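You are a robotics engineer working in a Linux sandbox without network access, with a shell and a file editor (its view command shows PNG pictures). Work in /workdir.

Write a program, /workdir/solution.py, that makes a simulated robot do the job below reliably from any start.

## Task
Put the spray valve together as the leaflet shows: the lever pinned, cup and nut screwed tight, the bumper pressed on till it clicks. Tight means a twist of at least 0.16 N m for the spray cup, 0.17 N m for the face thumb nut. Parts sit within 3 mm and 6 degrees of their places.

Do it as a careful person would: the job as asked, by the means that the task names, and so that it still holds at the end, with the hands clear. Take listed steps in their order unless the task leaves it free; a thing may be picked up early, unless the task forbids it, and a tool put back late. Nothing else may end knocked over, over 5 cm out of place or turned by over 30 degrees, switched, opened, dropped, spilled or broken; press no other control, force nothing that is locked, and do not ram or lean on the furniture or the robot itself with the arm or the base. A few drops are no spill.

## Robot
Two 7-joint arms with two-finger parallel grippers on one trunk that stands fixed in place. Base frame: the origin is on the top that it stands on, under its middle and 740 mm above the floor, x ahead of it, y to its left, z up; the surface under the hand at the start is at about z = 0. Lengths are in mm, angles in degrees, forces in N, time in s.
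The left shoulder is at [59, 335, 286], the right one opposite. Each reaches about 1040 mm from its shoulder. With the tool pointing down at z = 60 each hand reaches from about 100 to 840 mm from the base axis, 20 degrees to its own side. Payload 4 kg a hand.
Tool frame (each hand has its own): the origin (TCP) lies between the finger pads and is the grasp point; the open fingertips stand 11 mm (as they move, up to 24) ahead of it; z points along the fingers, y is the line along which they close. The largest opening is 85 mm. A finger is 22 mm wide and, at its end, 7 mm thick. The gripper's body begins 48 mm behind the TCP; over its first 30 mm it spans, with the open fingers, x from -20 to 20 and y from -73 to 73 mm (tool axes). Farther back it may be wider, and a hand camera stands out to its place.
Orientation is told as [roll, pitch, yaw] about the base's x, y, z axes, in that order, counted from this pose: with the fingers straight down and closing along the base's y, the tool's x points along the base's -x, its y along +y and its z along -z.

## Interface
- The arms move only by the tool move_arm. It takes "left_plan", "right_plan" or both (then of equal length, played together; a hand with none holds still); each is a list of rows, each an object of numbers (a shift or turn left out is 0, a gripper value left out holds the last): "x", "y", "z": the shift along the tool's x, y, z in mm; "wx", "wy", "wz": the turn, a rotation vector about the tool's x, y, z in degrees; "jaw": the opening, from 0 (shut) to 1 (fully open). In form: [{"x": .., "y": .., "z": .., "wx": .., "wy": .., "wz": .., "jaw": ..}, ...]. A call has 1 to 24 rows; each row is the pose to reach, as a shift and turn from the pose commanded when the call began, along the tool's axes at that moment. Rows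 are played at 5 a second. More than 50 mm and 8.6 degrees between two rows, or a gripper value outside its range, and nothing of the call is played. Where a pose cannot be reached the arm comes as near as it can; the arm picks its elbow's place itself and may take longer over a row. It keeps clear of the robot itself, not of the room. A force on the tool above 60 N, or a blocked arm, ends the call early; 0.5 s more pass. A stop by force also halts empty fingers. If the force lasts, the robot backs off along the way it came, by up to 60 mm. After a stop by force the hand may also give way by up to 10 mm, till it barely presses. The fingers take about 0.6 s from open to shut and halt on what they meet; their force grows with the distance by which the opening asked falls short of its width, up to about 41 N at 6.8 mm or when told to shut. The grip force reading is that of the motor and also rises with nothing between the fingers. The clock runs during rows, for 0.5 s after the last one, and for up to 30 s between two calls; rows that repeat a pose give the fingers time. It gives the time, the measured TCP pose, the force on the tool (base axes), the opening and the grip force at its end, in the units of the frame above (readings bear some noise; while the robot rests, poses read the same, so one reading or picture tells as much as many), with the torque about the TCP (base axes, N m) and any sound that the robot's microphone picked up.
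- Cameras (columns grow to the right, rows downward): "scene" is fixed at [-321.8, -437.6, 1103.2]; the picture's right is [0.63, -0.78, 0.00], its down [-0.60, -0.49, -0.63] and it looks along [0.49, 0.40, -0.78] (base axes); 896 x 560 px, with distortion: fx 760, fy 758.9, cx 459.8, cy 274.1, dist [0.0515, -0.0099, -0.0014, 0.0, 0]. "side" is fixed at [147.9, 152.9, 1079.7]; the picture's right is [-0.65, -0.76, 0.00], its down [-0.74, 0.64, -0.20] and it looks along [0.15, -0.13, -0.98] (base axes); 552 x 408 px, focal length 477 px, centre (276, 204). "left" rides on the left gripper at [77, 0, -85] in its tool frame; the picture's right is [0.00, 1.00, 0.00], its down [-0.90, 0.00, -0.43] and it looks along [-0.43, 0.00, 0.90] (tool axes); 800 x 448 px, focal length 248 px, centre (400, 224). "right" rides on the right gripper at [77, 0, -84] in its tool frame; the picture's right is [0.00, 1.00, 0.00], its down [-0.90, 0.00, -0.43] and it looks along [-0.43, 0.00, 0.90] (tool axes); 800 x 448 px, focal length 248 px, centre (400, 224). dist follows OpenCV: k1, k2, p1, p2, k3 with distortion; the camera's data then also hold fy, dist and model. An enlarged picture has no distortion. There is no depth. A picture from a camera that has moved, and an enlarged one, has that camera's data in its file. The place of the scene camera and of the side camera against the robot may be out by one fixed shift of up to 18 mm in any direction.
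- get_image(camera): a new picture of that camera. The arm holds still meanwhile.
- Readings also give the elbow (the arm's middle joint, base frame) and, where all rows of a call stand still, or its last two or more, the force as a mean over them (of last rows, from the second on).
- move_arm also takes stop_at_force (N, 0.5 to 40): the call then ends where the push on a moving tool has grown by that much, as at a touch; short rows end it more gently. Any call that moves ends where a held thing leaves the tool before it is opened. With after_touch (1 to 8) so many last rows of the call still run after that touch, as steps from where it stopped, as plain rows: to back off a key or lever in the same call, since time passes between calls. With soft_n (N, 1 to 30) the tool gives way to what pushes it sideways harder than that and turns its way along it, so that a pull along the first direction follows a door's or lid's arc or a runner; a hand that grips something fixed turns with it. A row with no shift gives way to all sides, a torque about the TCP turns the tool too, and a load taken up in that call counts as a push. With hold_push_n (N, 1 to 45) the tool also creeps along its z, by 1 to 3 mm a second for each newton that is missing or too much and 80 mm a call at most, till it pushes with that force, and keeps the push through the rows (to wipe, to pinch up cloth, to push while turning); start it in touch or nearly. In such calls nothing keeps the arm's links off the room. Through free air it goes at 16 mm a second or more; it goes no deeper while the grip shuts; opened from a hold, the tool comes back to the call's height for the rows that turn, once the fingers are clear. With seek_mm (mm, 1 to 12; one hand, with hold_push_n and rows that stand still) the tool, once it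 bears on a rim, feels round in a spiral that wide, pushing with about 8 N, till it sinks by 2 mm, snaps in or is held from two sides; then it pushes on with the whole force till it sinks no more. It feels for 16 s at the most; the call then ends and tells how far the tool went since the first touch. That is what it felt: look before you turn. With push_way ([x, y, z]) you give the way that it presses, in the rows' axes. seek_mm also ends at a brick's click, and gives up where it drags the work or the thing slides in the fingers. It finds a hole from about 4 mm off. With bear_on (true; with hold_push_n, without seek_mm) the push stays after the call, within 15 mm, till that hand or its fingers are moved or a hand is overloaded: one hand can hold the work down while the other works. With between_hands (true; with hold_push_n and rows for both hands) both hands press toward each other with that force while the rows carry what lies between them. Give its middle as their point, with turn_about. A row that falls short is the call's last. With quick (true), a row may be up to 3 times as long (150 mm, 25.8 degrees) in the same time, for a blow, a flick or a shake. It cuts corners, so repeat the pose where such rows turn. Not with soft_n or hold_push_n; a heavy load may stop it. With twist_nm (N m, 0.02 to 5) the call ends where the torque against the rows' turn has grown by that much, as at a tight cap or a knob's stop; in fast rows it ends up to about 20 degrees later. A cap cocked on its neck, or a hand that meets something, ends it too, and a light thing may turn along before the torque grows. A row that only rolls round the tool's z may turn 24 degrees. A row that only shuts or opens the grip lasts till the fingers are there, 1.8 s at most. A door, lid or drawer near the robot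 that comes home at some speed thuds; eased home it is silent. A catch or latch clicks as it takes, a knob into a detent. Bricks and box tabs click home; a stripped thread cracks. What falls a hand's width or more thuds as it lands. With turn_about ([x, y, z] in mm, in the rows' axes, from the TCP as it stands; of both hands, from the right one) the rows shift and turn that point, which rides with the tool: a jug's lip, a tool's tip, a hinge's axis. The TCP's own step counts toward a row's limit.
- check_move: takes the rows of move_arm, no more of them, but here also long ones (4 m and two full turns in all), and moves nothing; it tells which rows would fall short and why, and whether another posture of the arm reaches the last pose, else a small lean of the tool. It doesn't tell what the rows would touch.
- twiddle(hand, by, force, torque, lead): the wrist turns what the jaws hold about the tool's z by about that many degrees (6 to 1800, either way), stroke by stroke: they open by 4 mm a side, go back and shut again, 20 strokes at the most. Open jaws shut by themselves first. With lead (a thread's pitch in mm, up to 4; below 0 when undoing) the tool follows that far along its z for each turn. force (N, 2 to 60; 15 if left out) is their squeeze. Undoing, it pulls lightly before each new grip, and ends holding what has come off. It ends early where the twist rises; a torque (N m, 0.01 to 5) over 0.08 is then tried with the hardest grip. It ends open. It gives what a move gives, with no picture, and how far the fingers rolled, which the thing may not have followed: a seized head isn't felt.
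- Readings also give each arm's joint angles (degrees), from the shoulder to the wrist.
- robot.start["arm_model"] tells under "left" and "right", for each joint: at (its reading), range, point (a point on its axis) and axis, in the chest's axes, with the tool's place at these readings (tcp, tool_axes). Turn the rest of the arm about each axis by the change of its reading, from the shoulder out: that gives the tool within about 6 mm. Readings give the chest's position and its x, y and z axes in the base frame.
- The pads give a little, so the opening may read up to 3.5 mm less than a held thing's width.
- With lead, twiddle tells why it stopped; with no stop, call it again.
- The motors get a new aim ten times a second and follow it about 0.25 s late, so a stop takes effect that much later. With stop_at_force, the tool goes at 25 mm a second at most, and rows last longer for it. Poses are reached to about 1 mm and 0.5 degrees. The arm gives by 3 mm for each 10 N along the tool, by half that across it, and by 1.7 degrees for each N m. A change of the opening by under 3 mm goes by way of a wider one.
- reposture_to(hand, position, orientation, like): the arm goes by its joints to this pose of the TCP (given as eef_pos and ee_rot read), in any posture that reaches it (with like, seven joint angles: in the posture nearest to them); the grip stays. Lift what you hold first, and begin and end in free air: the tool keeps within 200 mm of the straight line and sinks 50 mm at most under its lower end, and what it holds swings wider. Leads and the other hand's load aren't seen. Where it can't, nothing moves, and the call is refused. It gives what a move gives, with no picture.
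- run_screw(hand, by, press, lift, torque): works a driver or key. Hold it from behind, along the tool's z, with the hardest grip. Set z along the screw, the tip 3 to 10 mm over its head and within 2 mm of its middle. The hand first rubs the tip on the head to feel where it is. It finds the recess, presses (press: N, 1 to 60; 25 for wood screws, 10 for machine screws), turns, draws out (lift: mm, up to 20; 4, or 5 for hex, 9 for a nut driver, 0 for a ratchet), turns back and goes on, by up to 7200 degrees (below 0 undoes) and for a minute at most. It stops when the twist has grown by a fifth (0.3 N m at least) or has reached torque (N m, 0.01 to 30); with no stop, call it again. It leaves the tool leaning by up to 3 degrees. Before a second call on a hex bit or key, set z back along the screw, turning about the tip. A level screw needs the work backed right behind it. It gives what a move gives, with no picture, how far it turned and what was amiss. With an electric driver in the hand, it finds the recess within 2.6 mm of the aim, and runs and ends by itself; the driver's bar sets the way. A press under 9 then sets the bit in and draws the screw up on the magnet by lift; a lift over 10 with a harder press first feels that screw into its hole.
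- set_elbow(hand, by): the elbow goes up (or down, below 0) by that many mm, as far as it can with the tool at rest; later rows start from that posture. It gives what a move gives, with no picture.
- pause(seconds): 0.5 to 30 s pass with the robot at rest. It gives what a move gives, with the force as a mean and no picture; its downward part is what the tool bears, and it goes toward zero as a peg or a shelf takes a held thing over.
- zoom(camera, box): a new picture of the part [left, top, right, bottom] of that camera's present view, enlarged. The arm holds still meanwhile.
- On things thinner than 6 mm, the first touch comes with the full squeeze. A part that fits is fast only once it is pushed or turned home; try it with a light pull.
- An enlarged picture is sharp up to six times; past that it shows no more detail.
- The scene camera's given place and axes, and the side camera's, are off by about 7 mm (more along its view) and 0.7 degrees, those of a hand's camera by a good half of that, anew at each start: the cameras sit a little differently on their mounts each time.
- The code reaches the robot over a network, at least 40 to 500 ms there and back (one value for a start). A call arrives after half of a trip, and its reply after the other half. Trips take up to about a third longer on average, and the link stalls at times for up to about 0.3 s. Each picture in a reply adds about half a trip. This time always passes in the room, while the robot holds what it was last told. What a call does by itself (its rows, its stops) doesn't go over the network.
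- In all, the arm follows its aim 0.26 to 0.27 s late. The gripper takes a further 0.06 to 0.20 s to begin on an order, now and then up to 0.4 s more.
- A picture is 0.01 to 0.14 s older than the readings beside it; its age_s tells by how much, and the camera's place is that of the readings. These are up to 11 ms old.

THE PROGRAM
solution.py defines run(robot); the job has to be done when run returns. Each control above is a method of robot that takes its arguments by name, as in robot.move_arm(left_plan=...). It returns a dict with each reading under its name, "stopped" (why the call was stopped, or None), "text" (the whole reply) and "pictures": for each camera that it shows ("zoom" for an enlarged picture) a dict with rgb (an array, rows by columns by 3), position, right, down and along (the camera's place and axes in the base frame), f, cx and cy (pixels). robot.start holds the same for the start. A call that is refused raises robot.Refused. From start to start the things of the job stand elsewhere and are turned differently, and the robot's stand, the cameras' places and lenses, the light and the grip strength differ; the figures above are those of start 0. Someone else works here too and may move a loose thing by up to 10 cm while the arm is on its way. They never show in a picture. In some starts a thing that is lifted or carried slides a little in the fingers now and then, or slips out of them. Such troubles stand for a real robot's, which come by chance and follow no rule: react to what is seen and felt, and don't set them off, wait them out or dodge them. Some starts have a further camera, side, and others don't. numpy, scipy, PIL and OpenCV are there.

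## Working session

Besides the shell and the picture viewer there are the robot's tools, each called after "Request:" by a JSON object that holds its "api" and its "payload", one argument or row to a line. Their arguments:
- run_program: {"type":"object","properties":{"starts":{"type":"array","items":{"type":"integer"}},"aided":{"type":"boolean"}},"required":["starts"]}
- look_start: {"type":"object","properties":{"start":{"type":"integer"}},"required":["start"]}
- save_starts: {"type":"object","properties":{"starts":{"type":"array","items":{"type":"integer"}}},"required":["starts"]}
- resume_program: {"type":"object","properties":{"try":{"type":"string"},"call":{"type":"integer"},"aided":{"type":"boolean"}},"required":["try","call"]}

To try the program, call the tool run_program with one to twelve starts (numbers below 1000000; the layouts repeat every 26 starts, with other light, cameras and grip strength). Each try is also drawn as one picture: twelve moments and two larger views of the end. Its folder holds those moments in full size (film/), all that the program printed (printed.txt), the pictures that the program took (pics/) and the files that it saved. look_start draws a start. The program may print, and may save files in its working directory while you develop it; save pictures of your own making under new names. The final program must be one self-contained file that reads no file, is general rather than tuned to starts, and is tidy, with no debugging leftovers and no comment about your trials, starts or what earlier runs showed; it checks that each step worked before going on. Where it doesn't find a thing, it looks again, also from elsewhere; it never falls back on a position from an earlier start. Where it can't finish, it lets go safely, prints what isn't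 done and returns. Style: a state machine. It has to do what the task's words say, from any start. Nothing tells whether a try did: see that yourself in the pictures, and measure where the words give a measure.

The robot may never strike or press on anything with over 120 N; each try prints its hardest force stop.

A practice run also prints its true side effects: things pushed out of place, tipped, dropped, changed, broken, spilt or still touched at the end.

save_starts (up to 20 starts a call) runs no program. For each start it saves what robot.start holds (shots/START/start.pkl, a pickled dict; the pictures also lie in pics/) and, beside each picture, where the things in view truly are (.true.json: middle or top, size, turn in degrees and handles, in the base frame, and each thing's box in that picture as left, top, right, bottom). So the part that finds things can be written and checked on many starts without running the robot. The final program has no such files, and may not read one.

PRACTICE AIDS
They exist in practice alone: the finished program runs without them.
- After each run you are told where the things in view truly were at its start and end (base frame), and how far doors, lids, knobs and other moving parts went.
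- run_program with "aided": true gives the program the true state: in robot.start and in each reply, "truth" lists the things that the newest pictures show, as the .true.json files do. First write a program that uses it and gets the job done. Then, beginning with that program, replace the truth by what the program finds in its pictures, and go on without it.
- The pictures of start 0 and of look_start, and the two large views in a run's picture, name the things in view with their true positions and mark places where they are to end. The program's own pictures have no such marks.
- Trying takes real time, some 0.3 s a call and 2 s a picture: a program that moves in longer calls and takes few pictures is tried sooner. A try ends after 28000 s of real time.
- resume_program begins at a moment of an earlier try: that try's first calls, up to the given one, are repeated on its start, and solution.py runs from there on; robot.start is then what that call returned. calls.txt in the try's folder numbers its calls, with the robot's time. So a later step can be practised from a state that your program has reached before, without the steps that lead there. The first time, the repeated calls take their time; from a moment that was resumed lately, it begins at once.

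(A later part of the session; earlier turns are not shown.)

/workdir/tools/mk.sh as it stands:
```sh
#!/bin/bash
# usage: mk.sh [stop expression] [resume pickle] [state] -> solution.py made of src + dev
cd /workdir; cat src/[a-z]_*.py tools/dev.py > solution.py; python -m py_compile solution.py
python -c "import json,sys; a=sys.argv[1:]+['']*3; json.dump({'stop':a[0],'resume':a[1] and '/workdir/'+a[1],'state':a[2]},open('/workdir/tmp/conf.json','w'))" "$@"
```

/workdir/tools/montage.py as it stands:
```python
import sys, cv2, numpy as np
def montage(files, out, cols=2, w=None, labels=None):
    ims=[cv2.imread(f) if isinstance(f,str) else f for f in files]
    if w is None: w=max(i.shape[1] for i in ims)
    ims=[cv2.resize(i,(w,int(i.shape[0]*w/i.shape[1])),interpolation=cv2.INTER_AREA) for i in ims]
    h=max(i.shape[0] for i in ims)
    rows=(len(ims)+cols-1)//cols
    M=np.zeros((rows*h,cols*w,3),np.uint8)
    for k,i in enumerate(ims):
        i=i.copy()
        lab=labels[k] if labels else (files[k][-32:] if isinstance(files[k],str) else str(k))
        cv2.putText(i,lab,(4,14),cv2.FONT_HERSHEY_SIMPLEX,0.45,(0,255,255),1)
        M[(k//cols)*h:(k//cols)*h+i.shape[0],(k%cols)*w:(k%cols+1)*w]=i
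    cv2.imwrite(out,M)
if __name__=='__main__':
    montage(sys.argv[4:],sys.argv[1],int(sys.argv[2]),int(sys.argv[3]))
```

```bash
cd /workdir; cat src/l_*.py src/m_*.py
```

```text
# ---------------------------------------------------------------- fetching
# A way is a list of tool poses; for a given grip, ways(grip) tells those by which the part can be put to its use.

Plan = collections.namedtuple("Plan", "cost hand place grip opening")


class NoGrip(Trouble):
    """A part cannot be taken as it lies."""


def hover(part, place, tool):
    """The tool raised till its fingers are well above a part."""
    return raised(tool, carry(place, part.skin)[:, 2].max() - carry(tool, tip(part))[2] + 32.0)


class Fetcher:
    """Takes parts up with grips that suit their use, and sets them down."""

    def __init__(self, bench):
        self.bench, self.room, self.hands = bench, bench.room, bench.hands

    def best_way(self, hand, part, ways):
        """The cost and the poses of the way that suits a hand best."""
        solids = self.room.solids((BODY.name, part.name, "stand")) + hand.other.solids(parked=True)
        return min([(np.inf, None), *((hand.cost(way, WIDTHS[part], solids), way) for way in ways)], key=lambda row: row[0])

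    def plan(self, part, grips, ways, hands, least_room):
        """The cheapest of the grips that leave the fingers enough room."""
        T = self.bench.places[part]
        solids = self.room.solids((part.name, "stand", part.name + " cradle" if part.round_about is X else ""))
        best, costs = Plan(np.inf, *[None] * 4), {}
        for penalty, place, grip, opening in sorted(grips(part, T), key=lambda row: row[0]):
            if penalty >= best.cost:
                break
            tool, skin = place @ grip, np.vstack([hand_skin(opening), hand_skin(WIDTHS[part])])
            tips = carry(tool, skin[skin[:, 2] > -60.0])
            room, room_above = clearance(np.array([tips, tips + 4.0 * Z]), solids, 6.0)
            for hand in hands if room >= least_room else ():
                use, reach = (hand, grip[:3, :3].round(2).tobytes()), (hand, tool[:3, :3].round(2).tobytes(), opening)
                if use not in costs:
                    costs[use] = self.best_way(hand, part, ways(grip))[0]
                if reach not in costs and costs[use] < best.cost:
                    costs[reach] = hand.cost([hover(part, place, tool), tool], opening, solids + hand.other.solids(parked=True))
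                cost = penalty + 6.0 * (6.0 - room_above) + costs[use] + costs.get(reach, np.inf)
                if cost < best.cost:
                    best = Plan(cost, hand, place, grip, opening)
        if best.hand is None:
            raise NoGrip("no grip suits the %s as it lies" % part.name)
        return best

    def take(self, part, ways, hands, grips=working_grips):
        """Shut one of the hands on a part."""
        if part not in self.bench.places:
            raise Trouble("the %s has not been found" % part.name)
        _, hand, place, grip, opening = self.plan(part, grips, ways, hands, -1.5)
        hand.other.make_way()
        above = hover(part, place, place @ grip)
        self.bench.sight_loose(part, hand.look_twice(carry(place, part.skin), hand.aside(above), above, opening))
        _, hand, place, grip, opening = self.plan(part, grips, ways, [hand], 1.0)
        tool, above = place @ grip, hover(part, place, place @ grip)
        hand.travel(above, opening)
        hand.way_out = [above]
        hand.approach(raised(tool, 8.0), 5.0, 4.0)
        hand.trim(raised(tool, 8.0), Z, 0.6)
        hand.approach(raised(hand.goal, tool[2, 3] - hand.pose[2, 3]), 2.0, 4.0)
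        self.bench.sight(part, place, [hand.look(carry(place, part.skin))], [1.5, 1.5, 0, 0, 0, 0], least=0.1)
        hand.grip(part, shift(*(inverse(hand.pose) @ tool)[:3, 3] * [1, 0, 1]) @ inverse(grip))
        self.bench.forget(part)
        return hand

    def lift(self, part, ways, hands, grips=working_grips):
        hand = self.take(part, ways, hands, grips)
        hand.withdraw()
        self.bench.sight_held(hand, [hand.look(carry(hand.pose, hand.load))])
        return hand

    def fetch(self, part, ways, hands):
        """The hand that then holds the part; where no grip will do at once, the part is first moved to a better place."""
        for hand in self.hands:
            if hand.part is part and hand in hands and self.best_way(hand, part, ways(inverse(hand.held)))[1]:
                return hand
            if hand.part is part or hand.part and hand in hands:
                self.put_down(hand)
        try:
            return self.lift(part, ways, hands)
        except NoGrip:
            self.set_aside(part)
            return self.lift(part, ways, hands)

    def setting_ways(self, part, T, grip):
        """Ways to set a part down at the best free spots, lying as it does at T."""
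        spots, rooms = self.bench.free_spots(part.radius + 12.0, (part.name,))
        spots = spots[np.argsort(0.1 * np.linalg.norm(spots - [330.0, 0.0, 0.0], axis=1) - np.minimum(rooms, 45.0))]
        rest = part.nearest_rest(T)
        rest = shift(*-part.centre(rest)[:2]) @ rest
        return [[raised(tool, 45.0), tool] for spot in spots[:40:13] for yaw in range(0, 360, 45)
                for tool in [shift(*spot) @ turn(Z, yaw) @ rest @ grip]]

    def set_aside(self, part):
        T = self.bench.places[part]
        hands = [hand for hand in self.hands if not hand.part]
        self.put_down(self.lift(part, lambda grip: self.setting_ways(part, T, grip), hands, moving_grips))

    def put_down(self, hand):
        part = hand.part
        way = self.best_way(hand, part, self.setting_ways(part, hand.pose @ hand.held, inverse(hand.held)))[1]
        if way is None:
            raise Trouble("there is no place to set the %s down" % part.name)
        hand.other.make_way()
        hand.travel(way[0])
        self.set_down(hand, way[1])

    def set_down(self, hand, tool):
        """Lower what the hand holds till the table bears it, and let go."""
        part = hand.part
        hand.way_out = [hover(part, tool @ hand.held, tool)]
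        hand.approach(raised(tool, 8.0), 8.0)
        hand.line(raised(tool, -3.0), 1.5, stop_at_force=2.5)
        place = hand.pose @ hand.held
        hand.release(WIDTHS[part] + 14.0)
        self.bench.note(part, raised(place, -part.foot(place)))
        hand.withdraw()


# ------------------------------------------------------- places on the body

def lever_pose(gap, angle):
    """The lever with its eye a gap before the hinge, swung out from hanging by an angle."""
    return shift(*HINGE + gap * X) @ turn(Y, -angle) @ pose(np.stack([Z, -X, -Y], 1), 0.0) @ inverse(LEVER_EYE)


# For the parts that go on from above: the height of their foot as they meet the valve, once they are in, and at home.
HEIGHTS = {STRAINER: (SPIGOT_TOP, 176.5, 156.0), RESTRICTOR: (SPIGOT_TOP, 177.5, 170.0), CUP: (SPIGOT_TOP, 175.0, 168.0),
           GASKET: (195.5, 194.5, 186.6), FACE: (213.7, 195.0, 192.5), NUT: (213.7, 211.8, 203.8), BUMPER: (195.5, 193.0, 184.0)}
HOMES = {RING: shift(z=21.0), CARTRIDGE: shift(22.0, 0.0, BORE[2]) @ turn(Z, 180.0), LEVER: lever_pose(0.0, 0.0),
         PIN: shift(*HINGE - 6.3 * Y) @ turn(Z, 90.0), **{part: shift(z=heights[2]) for part, heights in HEIGHTS.items()}}
PITCHES = {CUP: 1.35, NUT: 1.1}
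TWIST = 0.25
FIRST_TURN = 200.0
LEVER_SWING = 60.0

# The ring snakes down past the hinge and the valve's bore: its centre, the bearing of its grip and its two tilts.
RING_WAY = [shift(x, y, z) @ turn(Z, grip - 90.0) @ turn(X, -roll) @ turn(Y, pitch) for x, y, z, grip, roll, pitch in (
    (14.5, 0, 215, 105, 0, 0), (14.5, 0, 160, 105, 0, 0), (13.5, 1, 146, 107, 2, 2), (5, 6, 134, 114, 8, 2),
    (6, 4, 107, 113, 19, 2), (5, 7, 90, 119, 15, 5), (-3, 8, 80, 145, 8, 7), (-4, 4, 42, 145, 6, 10), (0, 0, 32, 145, 3, 10))]
# For the parts that go in sideways: how the shut fingers stand at their back end, and how far behind it they wait.
PUSHERS = {CARTRIDGE: (reaching(pointing(0.0, 35.0), [11.0, 0.0, tip_reach(0.0)], CARTRIDGE.low * X), 34.0),
           PIN: (reaching(pointing(0.0), [11.0, 0.0, tip_reach(0.0)], PIN.low * X - 5.5 * Z), 18.0)}


def pushing(part, body, gap):
    return body @ HOMES[part] @ shift(x=-gap) @ PUSHERS[part][0]


def hanging_way(body, tool):
    """The tool's poses while it lets the pinned lever down."""
    hinge, pads = body @ shift(*HINGE), shift(z=16.0)
    return [about(hinge, turn(Y, (LEVER_SWING - 8.0) * share)) @ tool @ about(pads, turn(Y, -25.0 * min(1.0, 1.5 * share)))
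            for share in np.linspace(0.0, 1.0, 14)[1:]]


def fitting_ways(part, body, grip):
    """The ways by which a part that is held so can be put onto the body."""
    home = body @ HOMES[part]
    if part is RING:
        return [[body @ (T if grip[1, 3] > 0 else mirrored(T)) @ grip for T in RING_WAY]]
    if part is CARTRIDGE:
        return [[home @ shift(x=-48.0) @ grip, home @ shift(x=-7.0) @ grip, pushing(part, body, 0.0)]]
    if part is PIN:
        return [[home @ shift(-38.0, 0.0, 38.0) @ grip, home @ shift(x=-9.0) @ grip]]
    if part is LEVER:
        tools = [body @ lever_pose(gap, LEVER_SWING) @ grip for gap in (40.0, 0.0)]
        return [tools + hanging_way(body, tools[1])[6::6]]
    turns = np.linspace(0.0, FIRST_TURN, 4) if part in PITCHES else (0,)
    return [[body @ shift(z=HEIGHTS[part][0] + lift) @ turn(Z, yaw - by) @ grip for lift, by in ((45, 0), *((0, by) for by in turns))]
            for yaw in range(0, 360, 30)]


def carrying_ways(start, goal, grip, solids):
    """Ways to carry the body just clear of what lies about, turning it either way round."""
    ways, angle = [], wrap(bearing(goal[:3, 0]) - bearing(start[:3, 0]))
    for by in (angle, angle - 360.0 * np.sign(angle)):
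        places = [placed(start @ turn(Z, share * by), start[:3, 3] + share * (goal - start)[:3, 3])
                  for share in np.linspace(0.0, 1.0, 13)]
        plates = np.array([carry(T, PLATE) for T in places[1:-1]])
        lift = next((lift for lift in (0.0, 16.0, 36.0) if clearance(plates + lift * Z, solids).min() > 5.0), 56.0)
        ways.append([raised(T, lift + 15.0) @ grip for T in places])
    return ways[:1 + int(abs(angle) > 90.0)]


PLATE = box_skin([-75.0, -60.0, 1.0], [75.0, 60.0, 18.0], 12.0)
```

```bash
cd /workdir; cat src/n_*.py
```

```text
# ----------------------------------------------------------------- the job

# The parts in the leaflet's order: the state that puts each on, and the one that finishes and checks it.
ORDER = {RING: ("thread_ring", "centre_ring"), CARTRIDGE: ("insert_cartridge", "push_home"), PIN: ("pin_lever", "push_home"),
         LEVER: ("pin_lever", "hang_lever"), STRAINER: ("drop_in", "check_seat"), RESTRICTOR: ("drop_in", "check_seat"),
         CUP: ("start_thread", "tighten"), GASKET: ("drop_in", "check_seat"), FACE: ("drop_in", "check_seat"),
         NUT: ("start_thread", "tighten"), BUMPER: ("press_on", "check_seat")}
TRIES = 7


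class Job:
    """A state machine: each state is a method that gives the name of the next."""

    def __init__(self, robot):
        self.link, self.room = Link(robot), Room()
        self.hands = [Hand(self.link, self.room, side) for side in ("left", "right")]
        self.hands[0].other, self.hands[1].other = self.hands[::-1]
        self.bench = Bench(self.room, self.hands)
        self.fetcher = Fetcher(self.bench)
        self.part, self.done, self.troubles = BODY, set(), collections.Counter()
        self.worker, self.holder = self.hands[0], None

    def run(self, state="calibrate"):
        while state != "end":
            try:
                state = self.enter(state)
            except (Trouble, self.link.robot.Refused) as trouble:
                print("In %s: %s" % (state, trouble))
                self.troubles[self.part] += 1
                state = "end" if state == "give_up" else "recover" if self.troubles[self.part] < TRIES else "give_up"

    def enter(self, state):
        return getattr(self, state)()

    # -- getting ready

    def calibrate(self):
        """Find how the hands' cameras sit, by the look of their own fingers."""
        self.room.things["unknown"] = [block(np.eye(4), [200, -900, 0], [900, 900, 270])]
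        for hand in self.hands:
            best = 0.0
            for rise in (60.0, 60.0, 0.0):
                correction, support = mount_error(hand.zoom([215, 240, 585, 447]))
                if support > best:
                    best, hand.correction = support, correction
                if best > 0.8:
                    break
                hand.line(raised(hand.goal, rise) @ turn(Z, 20.0))
        return "survey"

    def survey(self):
        self.bench.survey((BODY, *LOOSE) if self.part is BODY else (BODY, self.part, LEVER if self.part is PIN else BODY))
        if BODY not in self.bench.places:
            raise Trouble("the valve body has not been found")
        if self.room.things.pop("unknown", None):
            for part, T in self.bench.places.items():
                self.bench.note_cradle(part, T)
        return "choose"

    def choose(self):
        self.part = next((part for part in (BODY, *ORDER) if part not in self.done), None)
        if self.part is None:
            return "finish"
        return "stand_body" if self.part is BODY else ORDER[self.part][self.part in self.bench.fitted]

    def best_stand(self):
        """A pose for the body on the bare table at which the hands can do all their work."""
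        body, loose = self.bench.body, [part.name for part in LOOSE]
        stands = [body] + [shift(x, y) @ turn(Z, yaw) for x in range(220, 441, 20) for y in range(-200, 261, 20) for yaw in (0, -20, 20)]
        plates = np.array([carry(T, PLATE) for T in stands])
        fixed = clearance(plates, self.room.solids(("table", BODY.name, *loose)))
        rooms = np.array([clearance(plates, self.room.things.get(name, []), 45.0) for name in loose])
        penalties = np.array([0.2 * norm(T[:2, 3] - [330.0, 60.0]) + 0.1 * apart(T, body)[0] + abs(bearing(T[:3, 0])) for T in stands])
        penalties += np.where(rooms < 12.0, 200.0, 2.0 * np.maximum(45.0 - rooms, 0.0)).sum(0) + 1e4 * (fixed < 12.0)
        penalties[0] -= 40.0
        left, right = self.hands
        needs = ((LEVER, LEVER_GRIPS[0], right), (PIN, PIN_GRIPS[0][1], left), (CARTRIDGE, CARTRIDGE_GRIPS[0][1], left), (RING, RING_GRIP, left))
        costs = {}
        for k in np.argsort(penalties)[:np.sum(fixed >= 12.0)]:
            cost = penalties[k]
            for part, grip, hand in needs:
                if cost < np.inf:
                    cost += self.fetcher.best_way(hand, part, fitting_ways(part, stands[k], grip))[0]
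            if cost < np.inf:
                costs[k] = cost
            if len(costs) == 14:
                break
        if not costs:
            raise Trouble("there is no place to work on the valve body")
        return stands[min(costs, key=costs.get)]

    def stand_body(self):
        """Stand the body where both hands get at it, its hinge away from the robot."""
        bench, goal = self.bench, self.best_stand()
        if max(apart(goal, bench.body)) > 1.0:
            self.room.things["stand"] = [block(goal, [-110, -95, 0], [110, 95, 18])]
            for part in [part for part in LOOSE if part in bench.places]:
                if clearance(carry(goal, PLATE), self.room.things[part.name]) < 12.0:
                    self.fetcher.set_aside(part)
            del self.room.things["stand"]
            solids = self.room.solids(("table", BODY.name))
            ways = functools.partial(carrying_ways, bench.body, goal, solids=solids)
            hand = self.worker = self.fetcher.take(BODY, ways, self.hands)
            way = self.fetcher.best_way(hand, BODY, carrying_ways(hand.pose @ hand.held, goal, inverse(hand.held), solids))[1]
            if way is not None:
                hand.approach(way[0], 5.0, 40.0)
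                hand.play([P for A, B in zip(way, way[1:]) for P in blend(A, B, 14.0, 7.0)], stop_at_force=10.0)
            place = hand.pose @ hand.held
            self.fetcher.set_down(hand, shift(*place[:2, 3]) @ turn(Z, bearing(place[:3, 0])) @ inverse(hand.held))
            bench.sight_loose(BODY, hand.look_twice(carry(bench.body, BODY.skin), hand.goal, hand.aside(hand.goal)))
            if max(apart(goal, bench.body)) > 10.0:
                raise Trouble("the valve body has not come to its stand")
        self.done.add(BODY)
        return "choose"

    # -- what the steps share

    def bring(self, part, hands=None):
        """Fetch a part; the hand that holds it, and its way onto the body."""
        hand = self.worker = self.fetcher.fetch(part, functools.partial(fitting_ways, part, self.bench.body), hands or self.hands)
        return hand, self.way(hand)

    def way(self, hand):
        way = self.fetcher.best_way(hand, hand.part, fitting_ways(hand.part, self.bench.body, inverse(hand.held)))[1]
        if way is None:
            raise Trouble("the %s has come to lie badly in the fingers" % hand.part.name)
        return way

    def valve_top(self):
        if CUP in self.bench.fitted:
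            return carry(self.bench.body @ HOMES[CUP], CUP.skin)
        return carry(self.bench.body, HEAD.skin[HEAD.skin[:, 2] > 112.0])

    def measure(self, hand):
        """Look at the valve and at the part in the fingers."""
        self.bench.sight_valve([hand.look(self.valve_top())])
        self.bench.sight_held(hand, [hand.look(carry(hand.pose, hand.load))])

    def offset(self, part, T):
        """Where a part at T is, seen from its home on the body."""
        return (inverse(self.bench.body @ HOMES[part]) @ T)[:3, 3]

    def let_go(self, hand, gap):
        part = hand.part
        hand.release(WIDTHS[part] + gap)
        self.bench.note_fitted(part, HOMES[part])

    def sight_fitted(self, part, views, spans, start=np.eye(4)):
        """The pose of a part on the body; if it is not seen there, it has to be fetched anew."""
        home = self.bench.body @ HOMES[part]
        try:
            return self.bench.sight(part, home @ start, views, spans, placed(home, part.centre(home)), self.bench.scenery(part))
        except Trouble:
            del self.bench.fitted[part]
            raise

    # -- the ring

    def thread_ring(self):
        hand, way = self.bring(RING)
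        hand.other.make_way()
        hand.travel(way[0])
        self.measure(hand)
        way = self.way(hand)
        hand.way_out = way[:1]
        hand.line(way[0], 10.0)
        hand.trim(way[0], Z, 0.6)
        error = shift(*(hand.goal - way[0])[:3, 3] * [1, 1, 0])
        path = [error @ P for A, B in zip(way, way[1:]) for P in blend(A, B, 8.0, 5.0)]
        if hand.play(path, stop_at_force=5.0)["stopped"]:
            hand.way_out = [T for T in way[::-1] if (T @ hand.held)[2, 3] > (hand.pose @ hand.held)[2, 3]]
            raise Trouble("the ring has caught on the body")
        hand.way_out = way[::-1]
        hand.trim(way[-1], Z)
        hand.slide(-14.0 * Z, 2.0, stop_at_force=2.5)
        hand.slide(Z)
        hand.way_out = [hand.goal @ shift(z=-25.0), hand.goal @ shift(y=40.0 * np.sign(inverse(hand.held)[1, 3]), z=-105.0)]
        self.let_go(hand, 5.5)
        hand.withdraw()
        return "centre_ring"

    def centre_ring(self):
        hand = self.worker
        ring = carry(self.bench.body @ HOMES[RING], RING.skin)
        seen = self.sight_fitted(RING, [hand.look(ring, 15.0)], [8, 8, 0, 0, 0, 0])
        print("RING OFFSET", self.offset(RING, seen))
        self.done.add(RING)
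        return "choose"

    # -- the cartridge, the lever and its pin

    def slide_in(self, hand, outside, inside):
        """Put the held part into its hole, from one distance to its home to another."""
        part, home = hand.part, self.bench.body @ HOMES[hand.part]

        def at(gap):
            return home @ shift(x=-gap) @ inverse(hand.held)

        hand.way_out = [at(outside + 4.0), *hand.way_out]
        hand.approach(at(outside), 6.0, 3.0)
        hand.trim(at(outside), home[:3, 0], 0.3)
        hand.slide((outside - inside) * home[:3, 0], 1.5, stop_at_force=3.0)
        for _ in range(3):
            if self.offset(part, hand.pose @ hand.held)[0] > -inside - 3.5:
                return
            hand.press(home[:3, 0], 4.0, seek_mm=4.0)
        raise Trouble("the %s does not go into its hole" % part.name)

    def back_off(self, hand):
        """Let go of a part that is in its hole, and go behind it."""
        part = hand.part
        hand.way_out = [pushing(part, self.bench.body, PUSHERS[part][1])]
        self.let_go(hand, 9.0)
        hand.slide(-30.0 * (self.bench.body @ HOMES[part])[:3, 0], 10.0)
        hand.withdraw()

    def insert_cartridge(self):
        hand, way = self.bring(CARTRIDGE)
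        hand.other.make_way()
        hand.travel(way[0])
        self.measure(hand)
        hand.way_out = way[:1]
        self.slide_in(hand, 25.0, 8.0)
        self.back_off(hand)
        return "push_home"

    def pin_lever(self):
        bench = self.bench
        if LEVER not in bench.places and not any(hand.part is LEVER for hand in self.hands):
            raise Trouble("the lever has not been found")
        holder = next((hand for hand in self.hands if hand.part is LEVER), None) or self.hands[int(bench.places[LEVER][2, 2] > 0)]
        self.bring(LEVER, [holder])
        setter, _ = self.bring(PIN, [holder.other])
        setter.make_way()
        for hand in (holder, setter):
            hand.travel(self.way(hand)[0])
        setter.way_out, holder.way_out = [setter.goal, raised(setter.goal, 70.0)], [holder.goal]

        def lever_at(gap):
            return bench.body @ lever_pose(gap, LEVER_SWING) @ inverse(holder.held)

        holder.approach(lever_at(21.0))
        hinge = carry(bench.body, [HINGE, HINGE + 21.0 * X])
        bench.sight_valve([hand.look(self.valve_top()) for hand in self.hands])
        bench.sight_held(holder, [hand.look(hinge, 22.0) for hand in self.hands])
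        holder.line(lever_at(19.0), 5.0)
        holder.trim(lever_at(19.0), bench.body[:3, 0])
        holder.approach(shift(*-19.0 * bench.body[:3, 0]) @ holder.goal, 1.5, 3.0)
        holder.trim(lever_at(0.0), within=0.25)
        setter.approach(bench.body @ HOMES[PIN] @ shift(x=-38.0) @ inverse(setter.held), 10.0, 4.0)
        bench.sight_held(setter, [hand.look(carry(setter.pose, setter.load)) for hand in self.hands])
        self.slide_in(setter, 33.0, 10.0)
        holder.part, self.holder = None, holder
        holder.way_out = [holder.goal @ shift(z=-60.0)]
        bench.note_fitted(LEVER, HOMES[LEVER])
        self.back_off(setter)
        return "push_home"

    def push_home(self):
        """Push the cartridge or the pin in with the shut fingers."""
        hand, part, body = self.worker, self.part, self.bench.body
        home, waiting = body @ HOMES[part], pushing(part, body, PUSHERS[part][1])
        if self.holder is None:
            hand.other.make_way()
        hand.travel(waiting, 0.0)
        for pushes in range(4):
            hand.way_out = [waiting, raised(waiting, 80.0)]
            view = hand.look(carry(home, part.skin), 14.0)
            gap = -self.offset(part, self.sight_fitted(part, [view], [7, 0.7, 0.7, 0, 0, 1], shift(x=-5.0)))[0]
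            if pushes and gap < 1.5:
                hand.withdraw()
                self.done.add(part)
                return "choose"
            hand.approach(pushing(part, body, gap + 3.0), 6.0)
            hand.line(pushing(part, body, -3.0), 1.0, stop_at_force=3.0 + pushes)
            hand.press(home[:3, 0], 5.0 + pushes)
            hand.line(waiting, 10.0)
        raise Trouble("the %s does not go home" % part.name)

    def hang_lever(self):
        """Let the pinned lever down gently."""
        hand, body = self.holder or self.worker, self.bench.body
        if self.holder:
            hand.other.make_way()
            hand.set_fingers(WIDTHS[LEVER] + 5.0)
            hand.play(hanging_way(body, hand.goal))
            hand.way_out, self.holder = [hand.goal @ shift(z=-70.0)], None
            hand.set_fingers(WIDTHS[LEVER] + 14.0)
            hand.withdraw()
            view = hand.look(carry(body @ HOMES[LEVER], LEVER.skin))
            seen = self.sight_fitted(LEVER, [view], [2, 2, 1, 0, 0, 5])
            print("LEVER OFFSET", self.offset(LEVER, seen), turn_vector(inverse(body @ HOMES[LEVER]) @ seen))
        self.done.add(LEVER)
        return "choose"

    # -- the parts that go on from above

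    def lower_on(self):
        """Fetch the part and lower it onto the valve as far as it goes by itself."""
        part, (mouth, entered, seat) = self.part, HEIGHTS[self.part]
        hand, way = self.bring(part)
        hand.other.make_way()
        yaw = placed(way[0] @ hand.held, 0.0)
        hand.travel(shift(*-30.0 * heading(bearing(way[0][:3, 0]))) @ way[0])
        self.measure(hand)

        def at(height):
            return placed(yaw, self.bench.body[:3, 3] + height * Z) @ inverse(hand.held)

        hand.way_out = [at(max(mouth, 214.0 * (CUP in self.bench.fitted)) + 45.0)]
        hand.line(at(mouth + 35.0), 15.0)
        hand.approach(at(mouth + 3.5), 6.0, 3.0)
        hand.trim(at(mouth + 3.5), Z, 0.3)
        hand.slide((seat - mouth - 5.0) * Z, 1.5, stop_at_force=3.0)
        for _ in range(3):
            if (hand.pose @ hand.held)[2, 3] < entered:
                return hand
            hand.press(-Z, 6.0, seek_mm=3.0)
        raise Trouble("the %s does not go into its place" % part.name)

    def drop_in(self):
        hand = self.lower_on()
        self.let_go(hand, 9.0)
        hand.withdraw()
        return "check_seat"

    def press_on(self):
        hand = self.lower_on()
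        for force in (26.0, 34.0):
            if "snap" in hand.slide(-14.0 * Z, 1.5, stop_at_force=force)["text"]:
                break
        self.let_go(hand, 14.0)
        hand.withdraw()
        return "check_seat"

    def start_thread(self):
        """Turn the part onto its thread under a light push, without letting go."""
        hand = self.lower_on()
        axis, start = shift(*self.bench.body[:3, 3]), hand.goal
        hand.play([about(axis, turn(Z, -by)) @ start for by in np.linspace(0.0, FIRST_TURN, 25)[1:]], hold_push_n=6.0, twist_nm=0.2)
        self.let_go(hand, 14.0)
        return "tighten"

    def over_valve(self, hand, part, height):
        """The tool upright over the valve, its fingertips at a height, turned as it is now if that will do."""
        tips = self.bench.body[:3, 3] + height * Z
        tools = [reaching(pointing(bearing(hand.pose[:3, 0]) + by), tip(part), tips) for by in range(0, 360, 30)]
        way = self.fetcher.best_way(hand, part, [[tool] for tool in tools])[1]
        if way is None:
            raise Trouble("the %s hand cannot get over the valve" % hand.side)
        return way[0]

    def tighten(self):
        hand, part = self.worker, self.part
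        height = HEIGHTS[part][2] + TIP_HEIGHTS[part][0] + 3.0
        if not hand.way_out:
            hand.other.make_way()
            hand.travel(self.over_valve(hand, part, 245.0), WIDTHS[part] + 14.0)
            self.bench.sight_valve([hand.look(self.valve_top())])
            hand.way_out = [hand.goal]
        for _ in range(6):
            tool = reaching(pointing(bearing(hand.pose[:3, 0])), tip(part), self.bench.body[:3, 3] + height * Z)
            hand.approach(tool, 6.0)
            hand.trim(tool, within=0.4)
            reply = hand.work("twiddle", by=1440, lead=PITCHES[part], torque=TWIST)
            hand.way_out = [raised(hand.goal, 55.0)]
            hand.set_fingers(WIDTHS[part] + 14.0)
            if "torque asked" in (reply["stopped"] or ""):
                hand.withdraw()
                return "check_seat"
        raise Trouble("the %s does not get tight" % part.name)

    def check_seat(self):
        hand, part = self.worker, self.part
        hand.other.make_way()
        above = self.over_valve(hand, part, max(HEIGHTS[part][2] + part.high[2], HEIGHTS[part][0]) + 40.0)
        points = np.vstack([carry(self.bench.body @ HOMES[part], part.skin), self.valve_top()[self.valve_top()[:, 2] > 160.0]])
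        views = hand.look_twice(points, above, hand.aside(above))
        self.bench.sight_valve(views, 2.0)
        seen = self.sight_fitted(part, views, [1, 1, 4, 0, 0, 0], shift(z=1.0))
        print("SEAT OFFSET", self.offset(part, seen))
        self.done.add(part)
        return "choose"

    # -- ending, and starting anew

    def clear_hands(self):
        if self.holder:
            self.holder.release(WIDTHS[LEVER] + 14.0)
            self.holder = None
        for hand in (self.worker, self.worker.other):
            if hand.part is BODY:
                place = hand.pose @ hand.held
                self.fetcher.set_down(hand, raised(hand.pose, -place[2, 3]))
            hand.withdraw()
        for hand in (self.worker, self.worker.other):
            hand.make_way()

    def recover(self):
        self.clear_hands()
        return "survey"

    def finish(self):
        self.clear_hands()
        print("The spray valve is put together.")
        return "end"

    def give_up(self):
        print("Not done: " + ", ".join(part.name for part in ORDER if part not in self.done))
        self.clear_hands()
        for hand in self.hands:
            if hand.part:
                self.fetcher.put_down(hand)
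                hand.make_way()
        return "end"


def run(robot):
    Job(robot).run()
```

```bash
cd /workdir; tools/mk.sh; cat tools/pr.sh tools/last.sh; cat tmp/conf.json
```

```text
#!/bin/bash
cd /workdir; d=$(ls -d runs/* | tail -1); echo $d $(tail -1 $d/calls.txt); grep -vE "get_image|^(time_s|left_|right_|chest|stops so|strokes|fingers rolled|stopped:)" $d/printed.txt | sed -e 's/, /,/g' -e "s/stopped in row \([0-9]*\) ([a-z]* hand): the force on the tool changed.*/row \1 force/" | cut -c1-${2:-260} | tail -${1:-80}
#!/bin/bash
# usage: last.sh N cols width : montage of the last N zooms of the newest run
cd /workdir; d=$(ls -d runs/* | tail -1); echo $d
python tools/montage.py tmp/m.png ${2:-3} ${3:-600} $(ls $d/pics/*_zoom.png | tail -$1)
{"stop": "", "resume": "", "state": ""}
```

Request:
{"api": "run_program", "payload": {
  "starts": [0,3],
  "aided": true
}}

```text
start 0: the program ran to its end; ended at 169 s after 68 calls; force stops 0; side effects: sprayer base is still touched; picture: runs/037_start0/film.png
truly, at the start (base frame, mm): spray valve body middle [421.0, 144.0, 90.0], turned 163.0 degrees; hold-open ring middle [414.0, 519.0, 15.0], turned -91.0 degrees; valve cartridge middle [291.0, 403.0, 19.0], turned -1.0 degrees; squeeze lever middle [358.0, -79.0, 20.0], turned -90.0 degrees; pivot pin middle [299.0, 510.0, 18.0], turned -91.0 degrees; mesh strainer middle [502.0, 287.0, 7.0], turned 71.0 degrees; flow restrictor middle [541.0, 225.0, 5.0], turned 80.0 degrees; face gasket middle [380.0, -190.0, 15.0], turned -90.0 degrees; spray face middle [261.0, 35.0, 6.0], turned -53.0 degrees; spray cup middle [274.0, -230.0, 27.0], turned -7.0 degrees; face thumb nut middle [490.0, -33.0, 12.0], turned -107.0 degrees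; rubber bumper middle [510.0, 381.0, 15.0], turned -46.0 degrees; spray valve leaflet middle [672.0, 149.0, 133.0], turned -90.0 degrees; grey parts tray middle [390.0, -135.0, 7.0], turned -90.0 degrees; grey parts tray middle [383.0, 459.0, 9.0], turned -91.0 degrees
truly, at the end (base frame, mm): spray valve body middle [349.0, 154.0, 90.0], turned -36.0 degrees; hold-open ring middle [414.0, 519.0, 15.0], turned -91.0 degrees; valve cartridge middle [291.0, 403.0, 19.0], turned -1.0 degrees; squeeze lever middle [358.0, -79.0, 20.0], turned -90.0 degrees; pivot pin middle [299.0, 510.0, 18.0], turned -91.0 degrees; mesh strainer middle [502.0, 287.0, 7.0], turned 71.0 degrees; flow restrictor middle [541.0, 225.0, 5.0], turned 80.0 degrees; face gasket middle [380.0, -190.0, 15.0], turned -90.0 degrees; spray face middle [261.0, 35.0, 6.0], turned -53.0 degrees; spray cup middle [274.0, -230.0, 27.0], turned -7.0 degrees; face thumb nut middle [490.0, -33.0, 12.0], turned -107.0 degrees; rubber bumper middle [510.0, 381.0, 15.0], turned -46.0 degrees; spray valve leaflet middle [672.0, 149.0, 133.0], turned -90.0 degrees; grey parts tray middle [390.0, -135.0, 7.0], turned -90.0 degrees; grey parts tray middle [383.0, 459.0, 9.0], turned -91.0 degrees
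body [55, 57] sp=[6,6,0,0,0,3] sup=0.47 merit=0.42 moved=[-0.5,0.7,-0.0]/[0.0,-0.0,-0.8] err=[0.9,-0.3,-0.0] tilt=0 dyaw=-0.3 (2.7s)
  SEE body [55, 57] sp=[2,2,0,0,0,1] sup=0.47 merit=0.42 moved=[0.0,0.0,-0.0]/[0.0,-0.0,-0.0] err=[0.9,-0.3,0.0] tilt=0 dyaw=-0.3 (1.5s)
  PLAN valve body right cost=2 cam=144 open=55 tcp=[352.9,157.7,150.0] (0.1s)
#58 mv r16 stop_at_f=4.0 p=[352.5,158.1,158.2] r=[-0,0,-36] F=[-0.3,0.4,1.4] w=55.4 q=[58,42,-1,72,0,66,84] t=159 (4s)
#59 mv r5 stop_at_f=4.0 p=[351.8,157.3,149.8] r=[-0,0,-36] F=[-0.5,-0.8,1.0] w=55.4 q=[58,43,-1,73,1,64,84] t=160 (1s)
#60 zoom right
  SEE body [60] sp=[2,2,0,0,0,0] sup=0.40 merit=0.39 moved=[0.2,-0.2,-0.0]/[-0.0,-0.0,0.0] err=[1.2,-0.5,0.0] tilt=0 dyaw=-0.3 (0.8s)
#61 mv r1  p=[352.2,157.7,150.3] r=[0,0,-36] F=[0.3,0.3,0.1] w=30.1 q=[58,43,-1,73,1,64,84] t=162 (1s)
#62 mv r4 stop_at_f=40.0 p=[351.1,156.8,153.5] r=[-1,0,-36] F=[0.8,2.0,-22.9] w=30.1 q=[58,43,-1,72,1,66,84] t=164 (2s)
In stand_body: the right hand met something on its way
STATE recover valve body call=62 t=164 real=225 
#63 mv r1 stop_at_f=6.0 p=[350.3,156.5,150.3] r=[-0,0,-36] F=[0.7,1.0,-18.7] w=30.1 q=[58,43,-1,73,1,65,84] t=165 (1s)
In recover: the right hand met something on its way
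STATE recover valve body call=63 t=165 real=226 
#64 mv r1 stop_at_f=6.0 p=[350.1,156.2,150.3] r=[-0,0,-36] F=[0.6,1.3,-18.8] w=30.1 q=[58,43,-1,73,1,65,84] t=166 (1s)
In recover: the right hand met something on its way
STATE recover valve body call=64 t=166 real=227 
#65 mv r1 stop_at_f=6.0 p=[349.8,155.5,150.5] r=[-0,0,-36] F=[0.0,0.7,-16.9] w=30.1 q=[58,43,-1,73,1,65,84] t=166 (1s)
In recover: the right hand met something on its way
STATE recover valve body call=65 t=166 real=228 
#66 mv r1 stop_at_f=6.0 p=[349.6,155.2,150.6] r=[-0,0,-36] F=[0.2,0.7,-18.5] w=30.1 q=[58,43,-1,73,1,65,84] t=167 (1s)
In recover: the right hand met something on its way
STATE recover valve body call=66 t=167 real=229 
#67 mv r1 stop_at_f=6.0 p=[349.7,154.8,150.5] r=[-0,0,-36] F=[1.4,2.1,-18.8] w=30.1 q=[58,42,-1,73,1,65,84] t=168 (1s)
In recover: the right hand met something on its way
STATE give_up valve body call=67 t=168 real=230 
Not done: hold-open ring, valve cartridge, pivot pin, squeeze lever, mesh strainer, flow restrictor, spray cup, face gasket, spray face, face thumb nut, rubber bumper
#68 mv r1 stop_at_f=6.0 p=[349.4,154.6,150.5] r=[-0,0,-36] F=[1.8,1.6,-17.9] w=30.1 q=[58,42,-1,73,1,65,84] t=169 (1s)
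In give_up: the right hand met something on its way

start 3: the program ran to its end; ended at 466 s after 162 calls; force stops 1, the hardest at 60 N; side effects: none; picture: runs/037_start3/film.png
truly, at the start (base frame, mm): spray valve body middle [396.0, 88.0, 90.0], turned -174.0 degrees; hold-open ring middle [406.0, 488.0, 15.0], turned -97.0 degrees; valve cartridge middle [272.0, 387.0, 19.0], turned -7.0 degrees; squeeze lever middle [358.0, -129.0, 20.0], turned -90.0 degrees; pivot pin middle [292.0, 492.0, 18.0], turned -97.0 degrees; mesh strainer middle [287.0, 139.0, 7.0], turned -94.0 degrees; flow restrictor middle [260.0, 215.0, 5.0], turned 118.0 degrees; face gasket middle [380.0, -240.0, 15.0], turned -90.0 degrees; spray face middle [256.0, -173.0, 10.0], turned 8.0 degrees; spray cup middle [473.0, -186.0, 27.0], turned 116.0 degrees; face thumb nut middle [492.0, -26.0, 8.0], turned -120.0 degrees; rubber bumper middle [397.0, 248.0, 11.0], turned -166.0 degrees; grey parts tray middle [390.0, -185.0, 7.0], turned -90.0 degrees; spray valve leaflet middle [672.0, 120.0, 133.0], turned -90.0 degrees; grey parts tray middle [369.0, 432.0, 9.0], turned -97.0 degrees
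truly, at the end (base frame, mm): spray valve body middle [399.0, 86.0, 90.0], turned -171.0 degrees; hold-open ring middle [406.0, 488.0, 15.0], turned -97.0 degrees; valve cartridge middle [272.0, 387.0, 19.0], turned -7.0 degrees; squeeze lever middle [358.0, -129.0, 20.0], turned -90.0 degrees; pivot pin middle [292.0, 492.0, 18.0], turned -97.0 degrees; mesh strainer middle [287.0, 139.0, 7.0], turned -94.0 degrees; flow restrictor middle [260.0, 215.0, 5.0], turned 118.0 degrees; face gasket middle [380.0, -240.0, 15.0], turned -90.0 degrees; spray face middle [256.0, -173.0, 10.0], turned 8.0 degrees; spray cup middle [473.0, -186.0, 27.0], turned 116.0 degrees; face thumb nut middle [492.0, -26.0, 8.0], turned -120.0 degrees; rubber bumper middle [397.0, 248.0, 11.0], turned -166.0 degrees; grey parts tray middle [369.0, 432.0, 9.0], turned -97.0 degrees
y left cost=13 cam=-171 open=55 tcp=[398.3,84.6,150.0] (0.2s)
#148 rp r  p=[359.2,-489.8,375.9] r=[-0,0,-180] F=[-0.4,-0.7,-0.3] w=20.1 q=[38,6,74,92,-5,87,37] t=436 (13s)
#149 rp l  p=[462.1,94.4,270.5] r=[0,0,9] F=[0.0,0.7,-0.5] w=19.6 q=[48,24,26,85,-11,74,151] t=438 (2s)
#150 mv l1  p=[462.0,94.4,270.4] r=[0,0,9] F=[0.1,-1.2,0.3] w=54.7 q=[48,24,26,85,-11,74,151] t=440 (1s)
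#151 zoom left
#152 rp l  p=[398.2,85.0,235.2] r=[-0,0,9] F=[-0.1,0.0,0.6] w=54.7 q=[60,20,34,98,-12,65,148] t=441 (1s)
#153 zoom left
  SEE body [151, 153] sp=[6,6,0,0,0,3] sup=0.48 merit=0.42 moved=[-0.8,0.1,-0.0]/[0.0,0.0,-0.2] err=[0.5,-0.3,0.0] tilt=0 dyaw=-0.3 (2.8s)
  SEE body [151, 153] sp=[2,2,0,0,0,1] sup=0.48 merit=0.43 moved=[-0.0,0.0,-0.0]/[0.0,0.0,-0.0] err=[0.5,-0.3,0.0] tilt=0 dyaw=-0.3 (1.1s)
  PLAN valve body left cost=1 cam=-171 open=55 tcp=[397.5,84.7,150.0] (0.1s)
#154 mv l16 stop_at_f=4.0 p=[397.5,84.4,157.8] r=[0,0,9] F=[0.3,0.3,0.2] w=54.7 q=[58,26,31,106,-17,52,152] t=449 (6s)
#155 mv l4 stop_at_f=4.0 p=[396.6,84.2,150.4] r=[0,0,9] F=[-0.8,-0.3,0.5] w=54.7 q=[58,27,31,107,-17,51,152] t=451 (1s)
#156 zoom left
  SEE body [156] sp=[2,2,0,0,0,0] sup=0.48 merit=0.43 moved=[0.3,-0.0,-0.0]/[0.0,0.0,0.0] err=[0.8,-0.4,0.0] tilt=0 dyaw=-0.3 (1.0s)
#157 mv l1  p=[396.6,84.4,150.5] r=[0,0,9] F=[0.6,-0.2,1.2] w=30.0 q=[58,27,31,107,-17,51,152] t=453 (1s)
#158 mv l11 stop_at_f=40.0 p=[395.9,84.8,199.1] r=[0,0,9] F=[0.0,-0.8,-25.1] w=30.0 q=[60,23,34,102,-15,60,150] t=456 (3s)
#159 mv l24 stop_at_f=10.0 p=[397.0,85.1,185.8] r=[0,0,9] F=[0.7,-0.9,-27.5] w=29.6 q=[59,24,33,103,-15,58,150] t=457 (1s) STOP: stopped in row 1 (left hand): the force on the tool changed by as much as was asked
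#160 mv l4 stop_at_f=6.0 p=[399.8,86.2,199.3] r=[0,0,9] F=[-0.6,5.7,-2.1] w=21.9 q=[59,23,33,102,-14,60,149] t=458 (1s) STOP: stopped in row 1 (left hand): the force on the tool passed its limit at 60 N (the readings are from after the stop)
In stand_body: the valve body has left the fingers
STATE give_up valve body call=160 t=458 real=556 
Not done: hold-open ring, valve cartridge, pivot pin, squeeze lever, mesh strainer, flow restrictor, spray cup, face gasket, spray face, face thumb nut, rubber bumper
#161 mv l2 stop_at_f=8.0 p=[399.7,83.6,205.7] r=[0,-0,9] F=[0.7,-0.3,1.1] w=24.8 q=[59,23,32,101,-14,60,149] t=459 (1s) STOP: stopped in row 1 (left hand): the held thing left the tool
#162 rp l  p=[359.8,490.0,375.5] r=[0,-0,180] F=[0.2,0.3,-0.6] w=19.6 q=[39,6,76,92,-6,87,38] t=466 (5s)
```

```bash
cd /workdir; cut -c1-230 runs/037_start0/printed.txt | head -90
```

```text
STATE calibrate valve body call=0 t=0 real=0 
#1 zoom left
#2 zoom right
STATE survey valve body call=2 t=0 real=9 
#3 rp l  p=[299.8,230.4,470.3] r=[-0,0,-0] F=[0.2,-0.3,0.3] w=85.3 q=[22,-6,-0,82,-0,104,158] t=8 (3s)
#4 get_image left
#5 zoom left
#6 zoom left
#7 zoom left
#8 zoom left
#9 rp r  p=[299.6,-230.1,470.7] r=[0,-0,-0] F=[0.9,0.6,0.3] w=85.4 q=[20,-6,-2,82,-0,104,158] t=12 (3s)
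#10 get_image right
#11 zoom right
#12 zoom right
#13 zoom right
#14 zoom right
STATE stand_body valve body call=14 t=12 real=66 
  PLAN valve body left cost=15 cam=162 open=55 tcp=[422.9,144.5,150.0] (0.2s)
#15 rp r  p=[358.8,-490.2,375.7] r=[-0,-0,180] F=[0.5,0.9,-1.0] w=85.4 q=[37,6,74,92,-6,87,36] t=50 (20s)
#16 rp l  p=[484.1,124.7,270.3] r=[0,0,-18] F=[0.8,0.3,-0.4] w=85.3 q=[-5,33,-53,82,27,78,149] t=53 (2s)
#17 mv l1  p=[484.4,125.0,270.4] r=[0,0,-18] F=[-0.1,-0.3,-0.4] w=55.3 q=[-5,33,-53,82,27,78,149] t=54 (1s)
#18 zoom left
#19 rp l  p=[422.9,145.1,235.2] r=[0,0,-18] F=[1.0,0.2,-0.6] w=55.3 q=[-14,30,-62,98,28,69,143] t=56 (1s)
#20 zoom left
  SEE body [18, 20] sp=[6,6,0,0,0,3] sup=0.46 merit=0.42 moved=[-1.7,-0.3,-0.0]/[0.0,0.0,-0.2] err=[0.2,0.2,0.0] tilt=0 dyaw=-0.7 (2.3s)
  SEE body [18, 20] sp=[2,2,0,0,0,1] sup=0.46 merit=0.42 moved=[-0.0,-0.0,-0.0]/[0.0,0.0,0.0] err=[0.2,0.2,0.0] tilt=0 dyaw=-0.7 (1.1s)
  PLAN valve body left cost=2 cam=162 open=55 tcp=[421.2,144.2,150.0] (0.1s)
#21 rp l  p=[421.0,144.7,234.9] r=[0,0,-18] F=[-0.4,-0.4,0.4] w=55.3 q=[-14,30,-62,98,28,69,143] t=60 (2s)
#22 mv l16 stop_at_f=4.0 p=[420.3,144.1,157.0] r=[0,0,-18] F=[-0.4,-0.6,0.5] w=55.3 q=[-10,36,-56,106,35,58,137] t=64 (3s)
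#23 mv l1  p=[421.4,145.0,157.3] r=[0,0,-18] F=[-0.6,0.5,0.0] w=55.3 q=[-10,36,-56,106,35,58,137] t=65 (1s)
#24 mv l1  p=[420.4,144.1,157.0] r=[0,0,-18] F=[0.2,0.2,-0.8] w=55.3 q=[-10,36,-56,106,35,58,137] t=66 (1s)
#25 mv l1  p=[421.3,144.7,158.2] r=[0,0,-18] F=[-0.1,-0.3,-0.7] w=55.3 q=[-10,35,-56,106,35,58,137] t=66 (1s)
#26 mv l5 stop_at_f=4.0 p=[421.7,145.0,149.0] r=[0,0,-18] F=[-0.9,0.5,-0.4] w=55.3 q=[-10,36,-55,106,36,57,136] t=68 (1s)
#27 zoom left
  SEE body [27] sp=[2,2,0,0,0,0] sup=0.44 merit=0.41 moved=[-0.1,-0.2,-0.0]/[0.0,0.0,-0.0] err=[0.1,-0.0,0.0] tilt=0 dyaw=-0.7 (0.6s)
#28 mv l1  p=[421.5,143.9,149.2] r=[-0,0,-18] F=[-1.0,-2.5,0.7] w=30.0 q=[-10,36,-55,106,36,57,136] t=70 (1s)
#29 mv l3 stop_at_f=40.0 p=[420.1,144.7,161.5] r=[0,1,-18] F=[-3.3,2.7,-19.5] w=30.0 q=[-10,35,-56,105,34,59,138] t=71 (2s)
#30 mv l24 stop_at_f=10.0 p=[367.3,156.6,163.4] r=[0,-0,114] F=[0.9,0.9,-24.5] w=30.0 q=[10,19,-25,115,11,48,26] t=77 (7s)
#31 mv l12 stop_at_f=10.0 p=[353.5,158.1,162.6] r=[0,-0,144] F=[0.3,-0.4,-24.4] w=30.0 q=[15,17,-18,117,7,47,-2] t=79 (3s) STOP: stopped in row 7 (left hand): the force on the tool changed by as much as was asked
#32 mv l1 stop_at_f=6.0 p=[352.7,157.3,157.7] r=[0,0,144] F=[0.5,0.4,-24.1] w=30.0 q=[16,17,-18,118,8,45,-2] t=80 (1s)
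#33 mv l8 stop_at_f=2.5 p=[352.1,157.7,156.9] r=[0,0,144] F=[0.8,0.3,-22.3] w=30.0 q=[16,17,-18,119,8,45,-3] t=80 (1s) STOP: stopped in row 2 (left hand): the force on the tool changed by as much as was asked
#34 mv l2  p=[352.5,157.7,157.7] r=[0,0,144] F=[0.3,0.3,0.2] w=43.6 q=[16,17,-18,119,8,45,-2] t=82 (1s)
#35 mv l4 stop_at_f=8.0 p=[352.6,158.9,235.3] r=[0,0,144] F=[0.5,0.8,0.4] w=43.6 q=[14,10,-19,110,4,60,2] t=86 (3s)
#36 zoom left
#37 rp l  p=[299.2,196.1,270.3] r=[-0,0,144] F=[-0.8,0.4,0.3] w=43.6 q=[22,-2,-7,116,-0,66,7] t=87 (1s)
#38 zoom left
  SEE body [36, 38] sp=[6,6,0,0,0,3] sup=0.45 merit=0.44 moved=[-0.0,0.9,-0.0]/[-0.0,0.0,-0.1] err=[1.0,-0.4,0.4] tilt=0 dyaw=0.1 (2.4s)
  SEE body [36, 38] sp=[2,2,0,0,0,1] sup=0.45 merit=0.44 moved=[-0.0,0.0,-0.0]/[-0.0,0.0,-0.0] err=[1.0,-0.4,0.4] tilt=0 dyaw=0.1 (1.2s)
In stand_body: the valve body has not come to its stand
STATE recover valve body call=38 t=87 real=135 
#39 rp l  p=[359.3,490.5,375.5] r=[0,-0,180] F=[0.3,-0.2,-0.6] w=43.6 q=[-23,4,6,90,-0,86,29] t=94 (4s)
STATE survey valve body call=39 t=94 real=139 
#40 rp l  p=[300.2,230.5,470.3] r=[-0,-0,0] F=[0.6,-0.1,0.1] w=43.6 q=[80,-12,44,83,8,105,145] t=101 (4s)
#41 get_image left
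#42 zoom left
#43 zoom left
#44 zoom left
#45 zoom left
#46 rp r  p=[299.0,-229.8,470.6] r=[0,0,0] F=[0.2,-0.1,0.3] w=85.4 q=[80,-11,44,83,8,105,145] t=108 (3s)
#47 get_image right
#48 zoom right
#49 zoom right
#50 zoom right
#51 zoom right
STATE stand_body valve body call=51 t=108 real=185 
  PLAN valve body right cost=17 cam=144 open=55 tcp=[353.4,157.0,150.0] (0.1s)
#52 rp l  p=[359.9,489.8,375.8] r=[0,0,180] F=[1.2,0.0,0.2] w=43.6 q=[38,6,75,92,-6,87,37] t=145 (17s)
#53 rp r  p=[405.9,119.5,269.9] r=[-0,0,-36] F=[-0.3,0.1,0.3] w=85.4 q=[53,37,1,60,-0,83,92] t=148 (2s)
#54 mv r1  p=[405.7,119.4,270.2] r=[-0,0,-35] F=[-0.4,-0.5,-0.2] w=55.4 q=[53,37,1,60,-0,83,93] t=149 (1s)
#55 zoom right
#56 rp r  p=[352.5,157.2,235.2] r=[-0,0,-36] F=[-0.5,-1.1,0.0] w=55.4 q=[59,39,-0,64,0,77,86] t=151 (1s)
#57 zoom right
  SEE body [55, 57] sp=[6,6,0,0,0,3] sup=0.47 merit=0.42 moved=[-0.5,0.7,-0.0]/[0.0,-0.0,-0.8] err=[0.9,-0.3,-0.0] tilt=0 dyaw=-0.3 (2.7s)
  SEE body [55, 57] sp=[2,2,0,0,0,1] sup=0.47 merit=0.42 moved=[0.0,0.0,-0.0]/[0.0,-0.0,-0.0] err=[0.9,-0.3,0.0] tilt=0 dyaw=-0.3 (1.5s)
  PLAN valve body right cost=2 cam=144 open=55 tcp=[352.9,157.7,150.0] (0.1s)
#58 mv r16 stop_at_f=4.0 p=[352.5,158.1,158.2] r=[-0,0,-36] F=[-0.3,0.4,1.4] w=55.4 q=[58,42,-1,72,0,66,84] t=159 (4s)
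#59 mv r5 stop_at_f=4.0 p=[351.8,157.3,149.8] r=[-0,0,-36] F=[-0.5,-0.8,1.0] w=55.4 q=[58,43,-1,73,1,64,84] t=160 (1s)
#60 zoom right
  SEE body [60] sp=[2,2,0,0,0,0] sup=0.40 merit=0.39 moved=[0.2,-0.2,-0.0]/[-0.0,-0.0,0.0] err=[1.2,-0.5,0.0] tilt=0 dyaw=-0.3 (0.8s)
#61 mv r1  p=[352.2,157.7,150.3] r=[0,0,-36] F=[0.3,0.3,0.1] w=30.1 q=[58,43,-1,73,1,64,84] t=162 (1s)
#62 mv r4 stop_at_f=40.0 p=[351.1,156.8,153.5] r=[-1,0,-36] F=[0.8,2.0,-22.9] w=30.1 q=[58,43,-1,72,1,66,84] t=164 (2s)
In stand_body: the right hand met something on its way
STATE recover valve body call=62 t=164 real=225 
#63 mv r1 stop_at_f=6.0 p=[350.3,156.5,150.3] r=[-0,0,-36] F=[0.7,1.0,-18.7] w=30.1 q=[58,43,-1,73,1,65,84] t=165 (1s)
In recover: the right hand met something on its way
STATE recover valve body call=63 t=165 real=226 
#64 mv r1 stop_at_f=6.0 p=[350.1,156.2,150.3] r=[-0,0,-36] F=[0.6,1.3,-18.8] w=30.1 q=[58,43,-1,73,1,65,84] t=166 (1s)
In recover: the right hand met something on its way
STATE recover valve body call=64 t=166 real=227 
#65 mv r1 stop_at_f=6.0 p=[349.8,155.5,150.5] r=[-0,0,-36] F=[0.0,0.7,-16.9] w=30.1 q=[58,43,-1,73,1,65,84] t=166 (1s)
```

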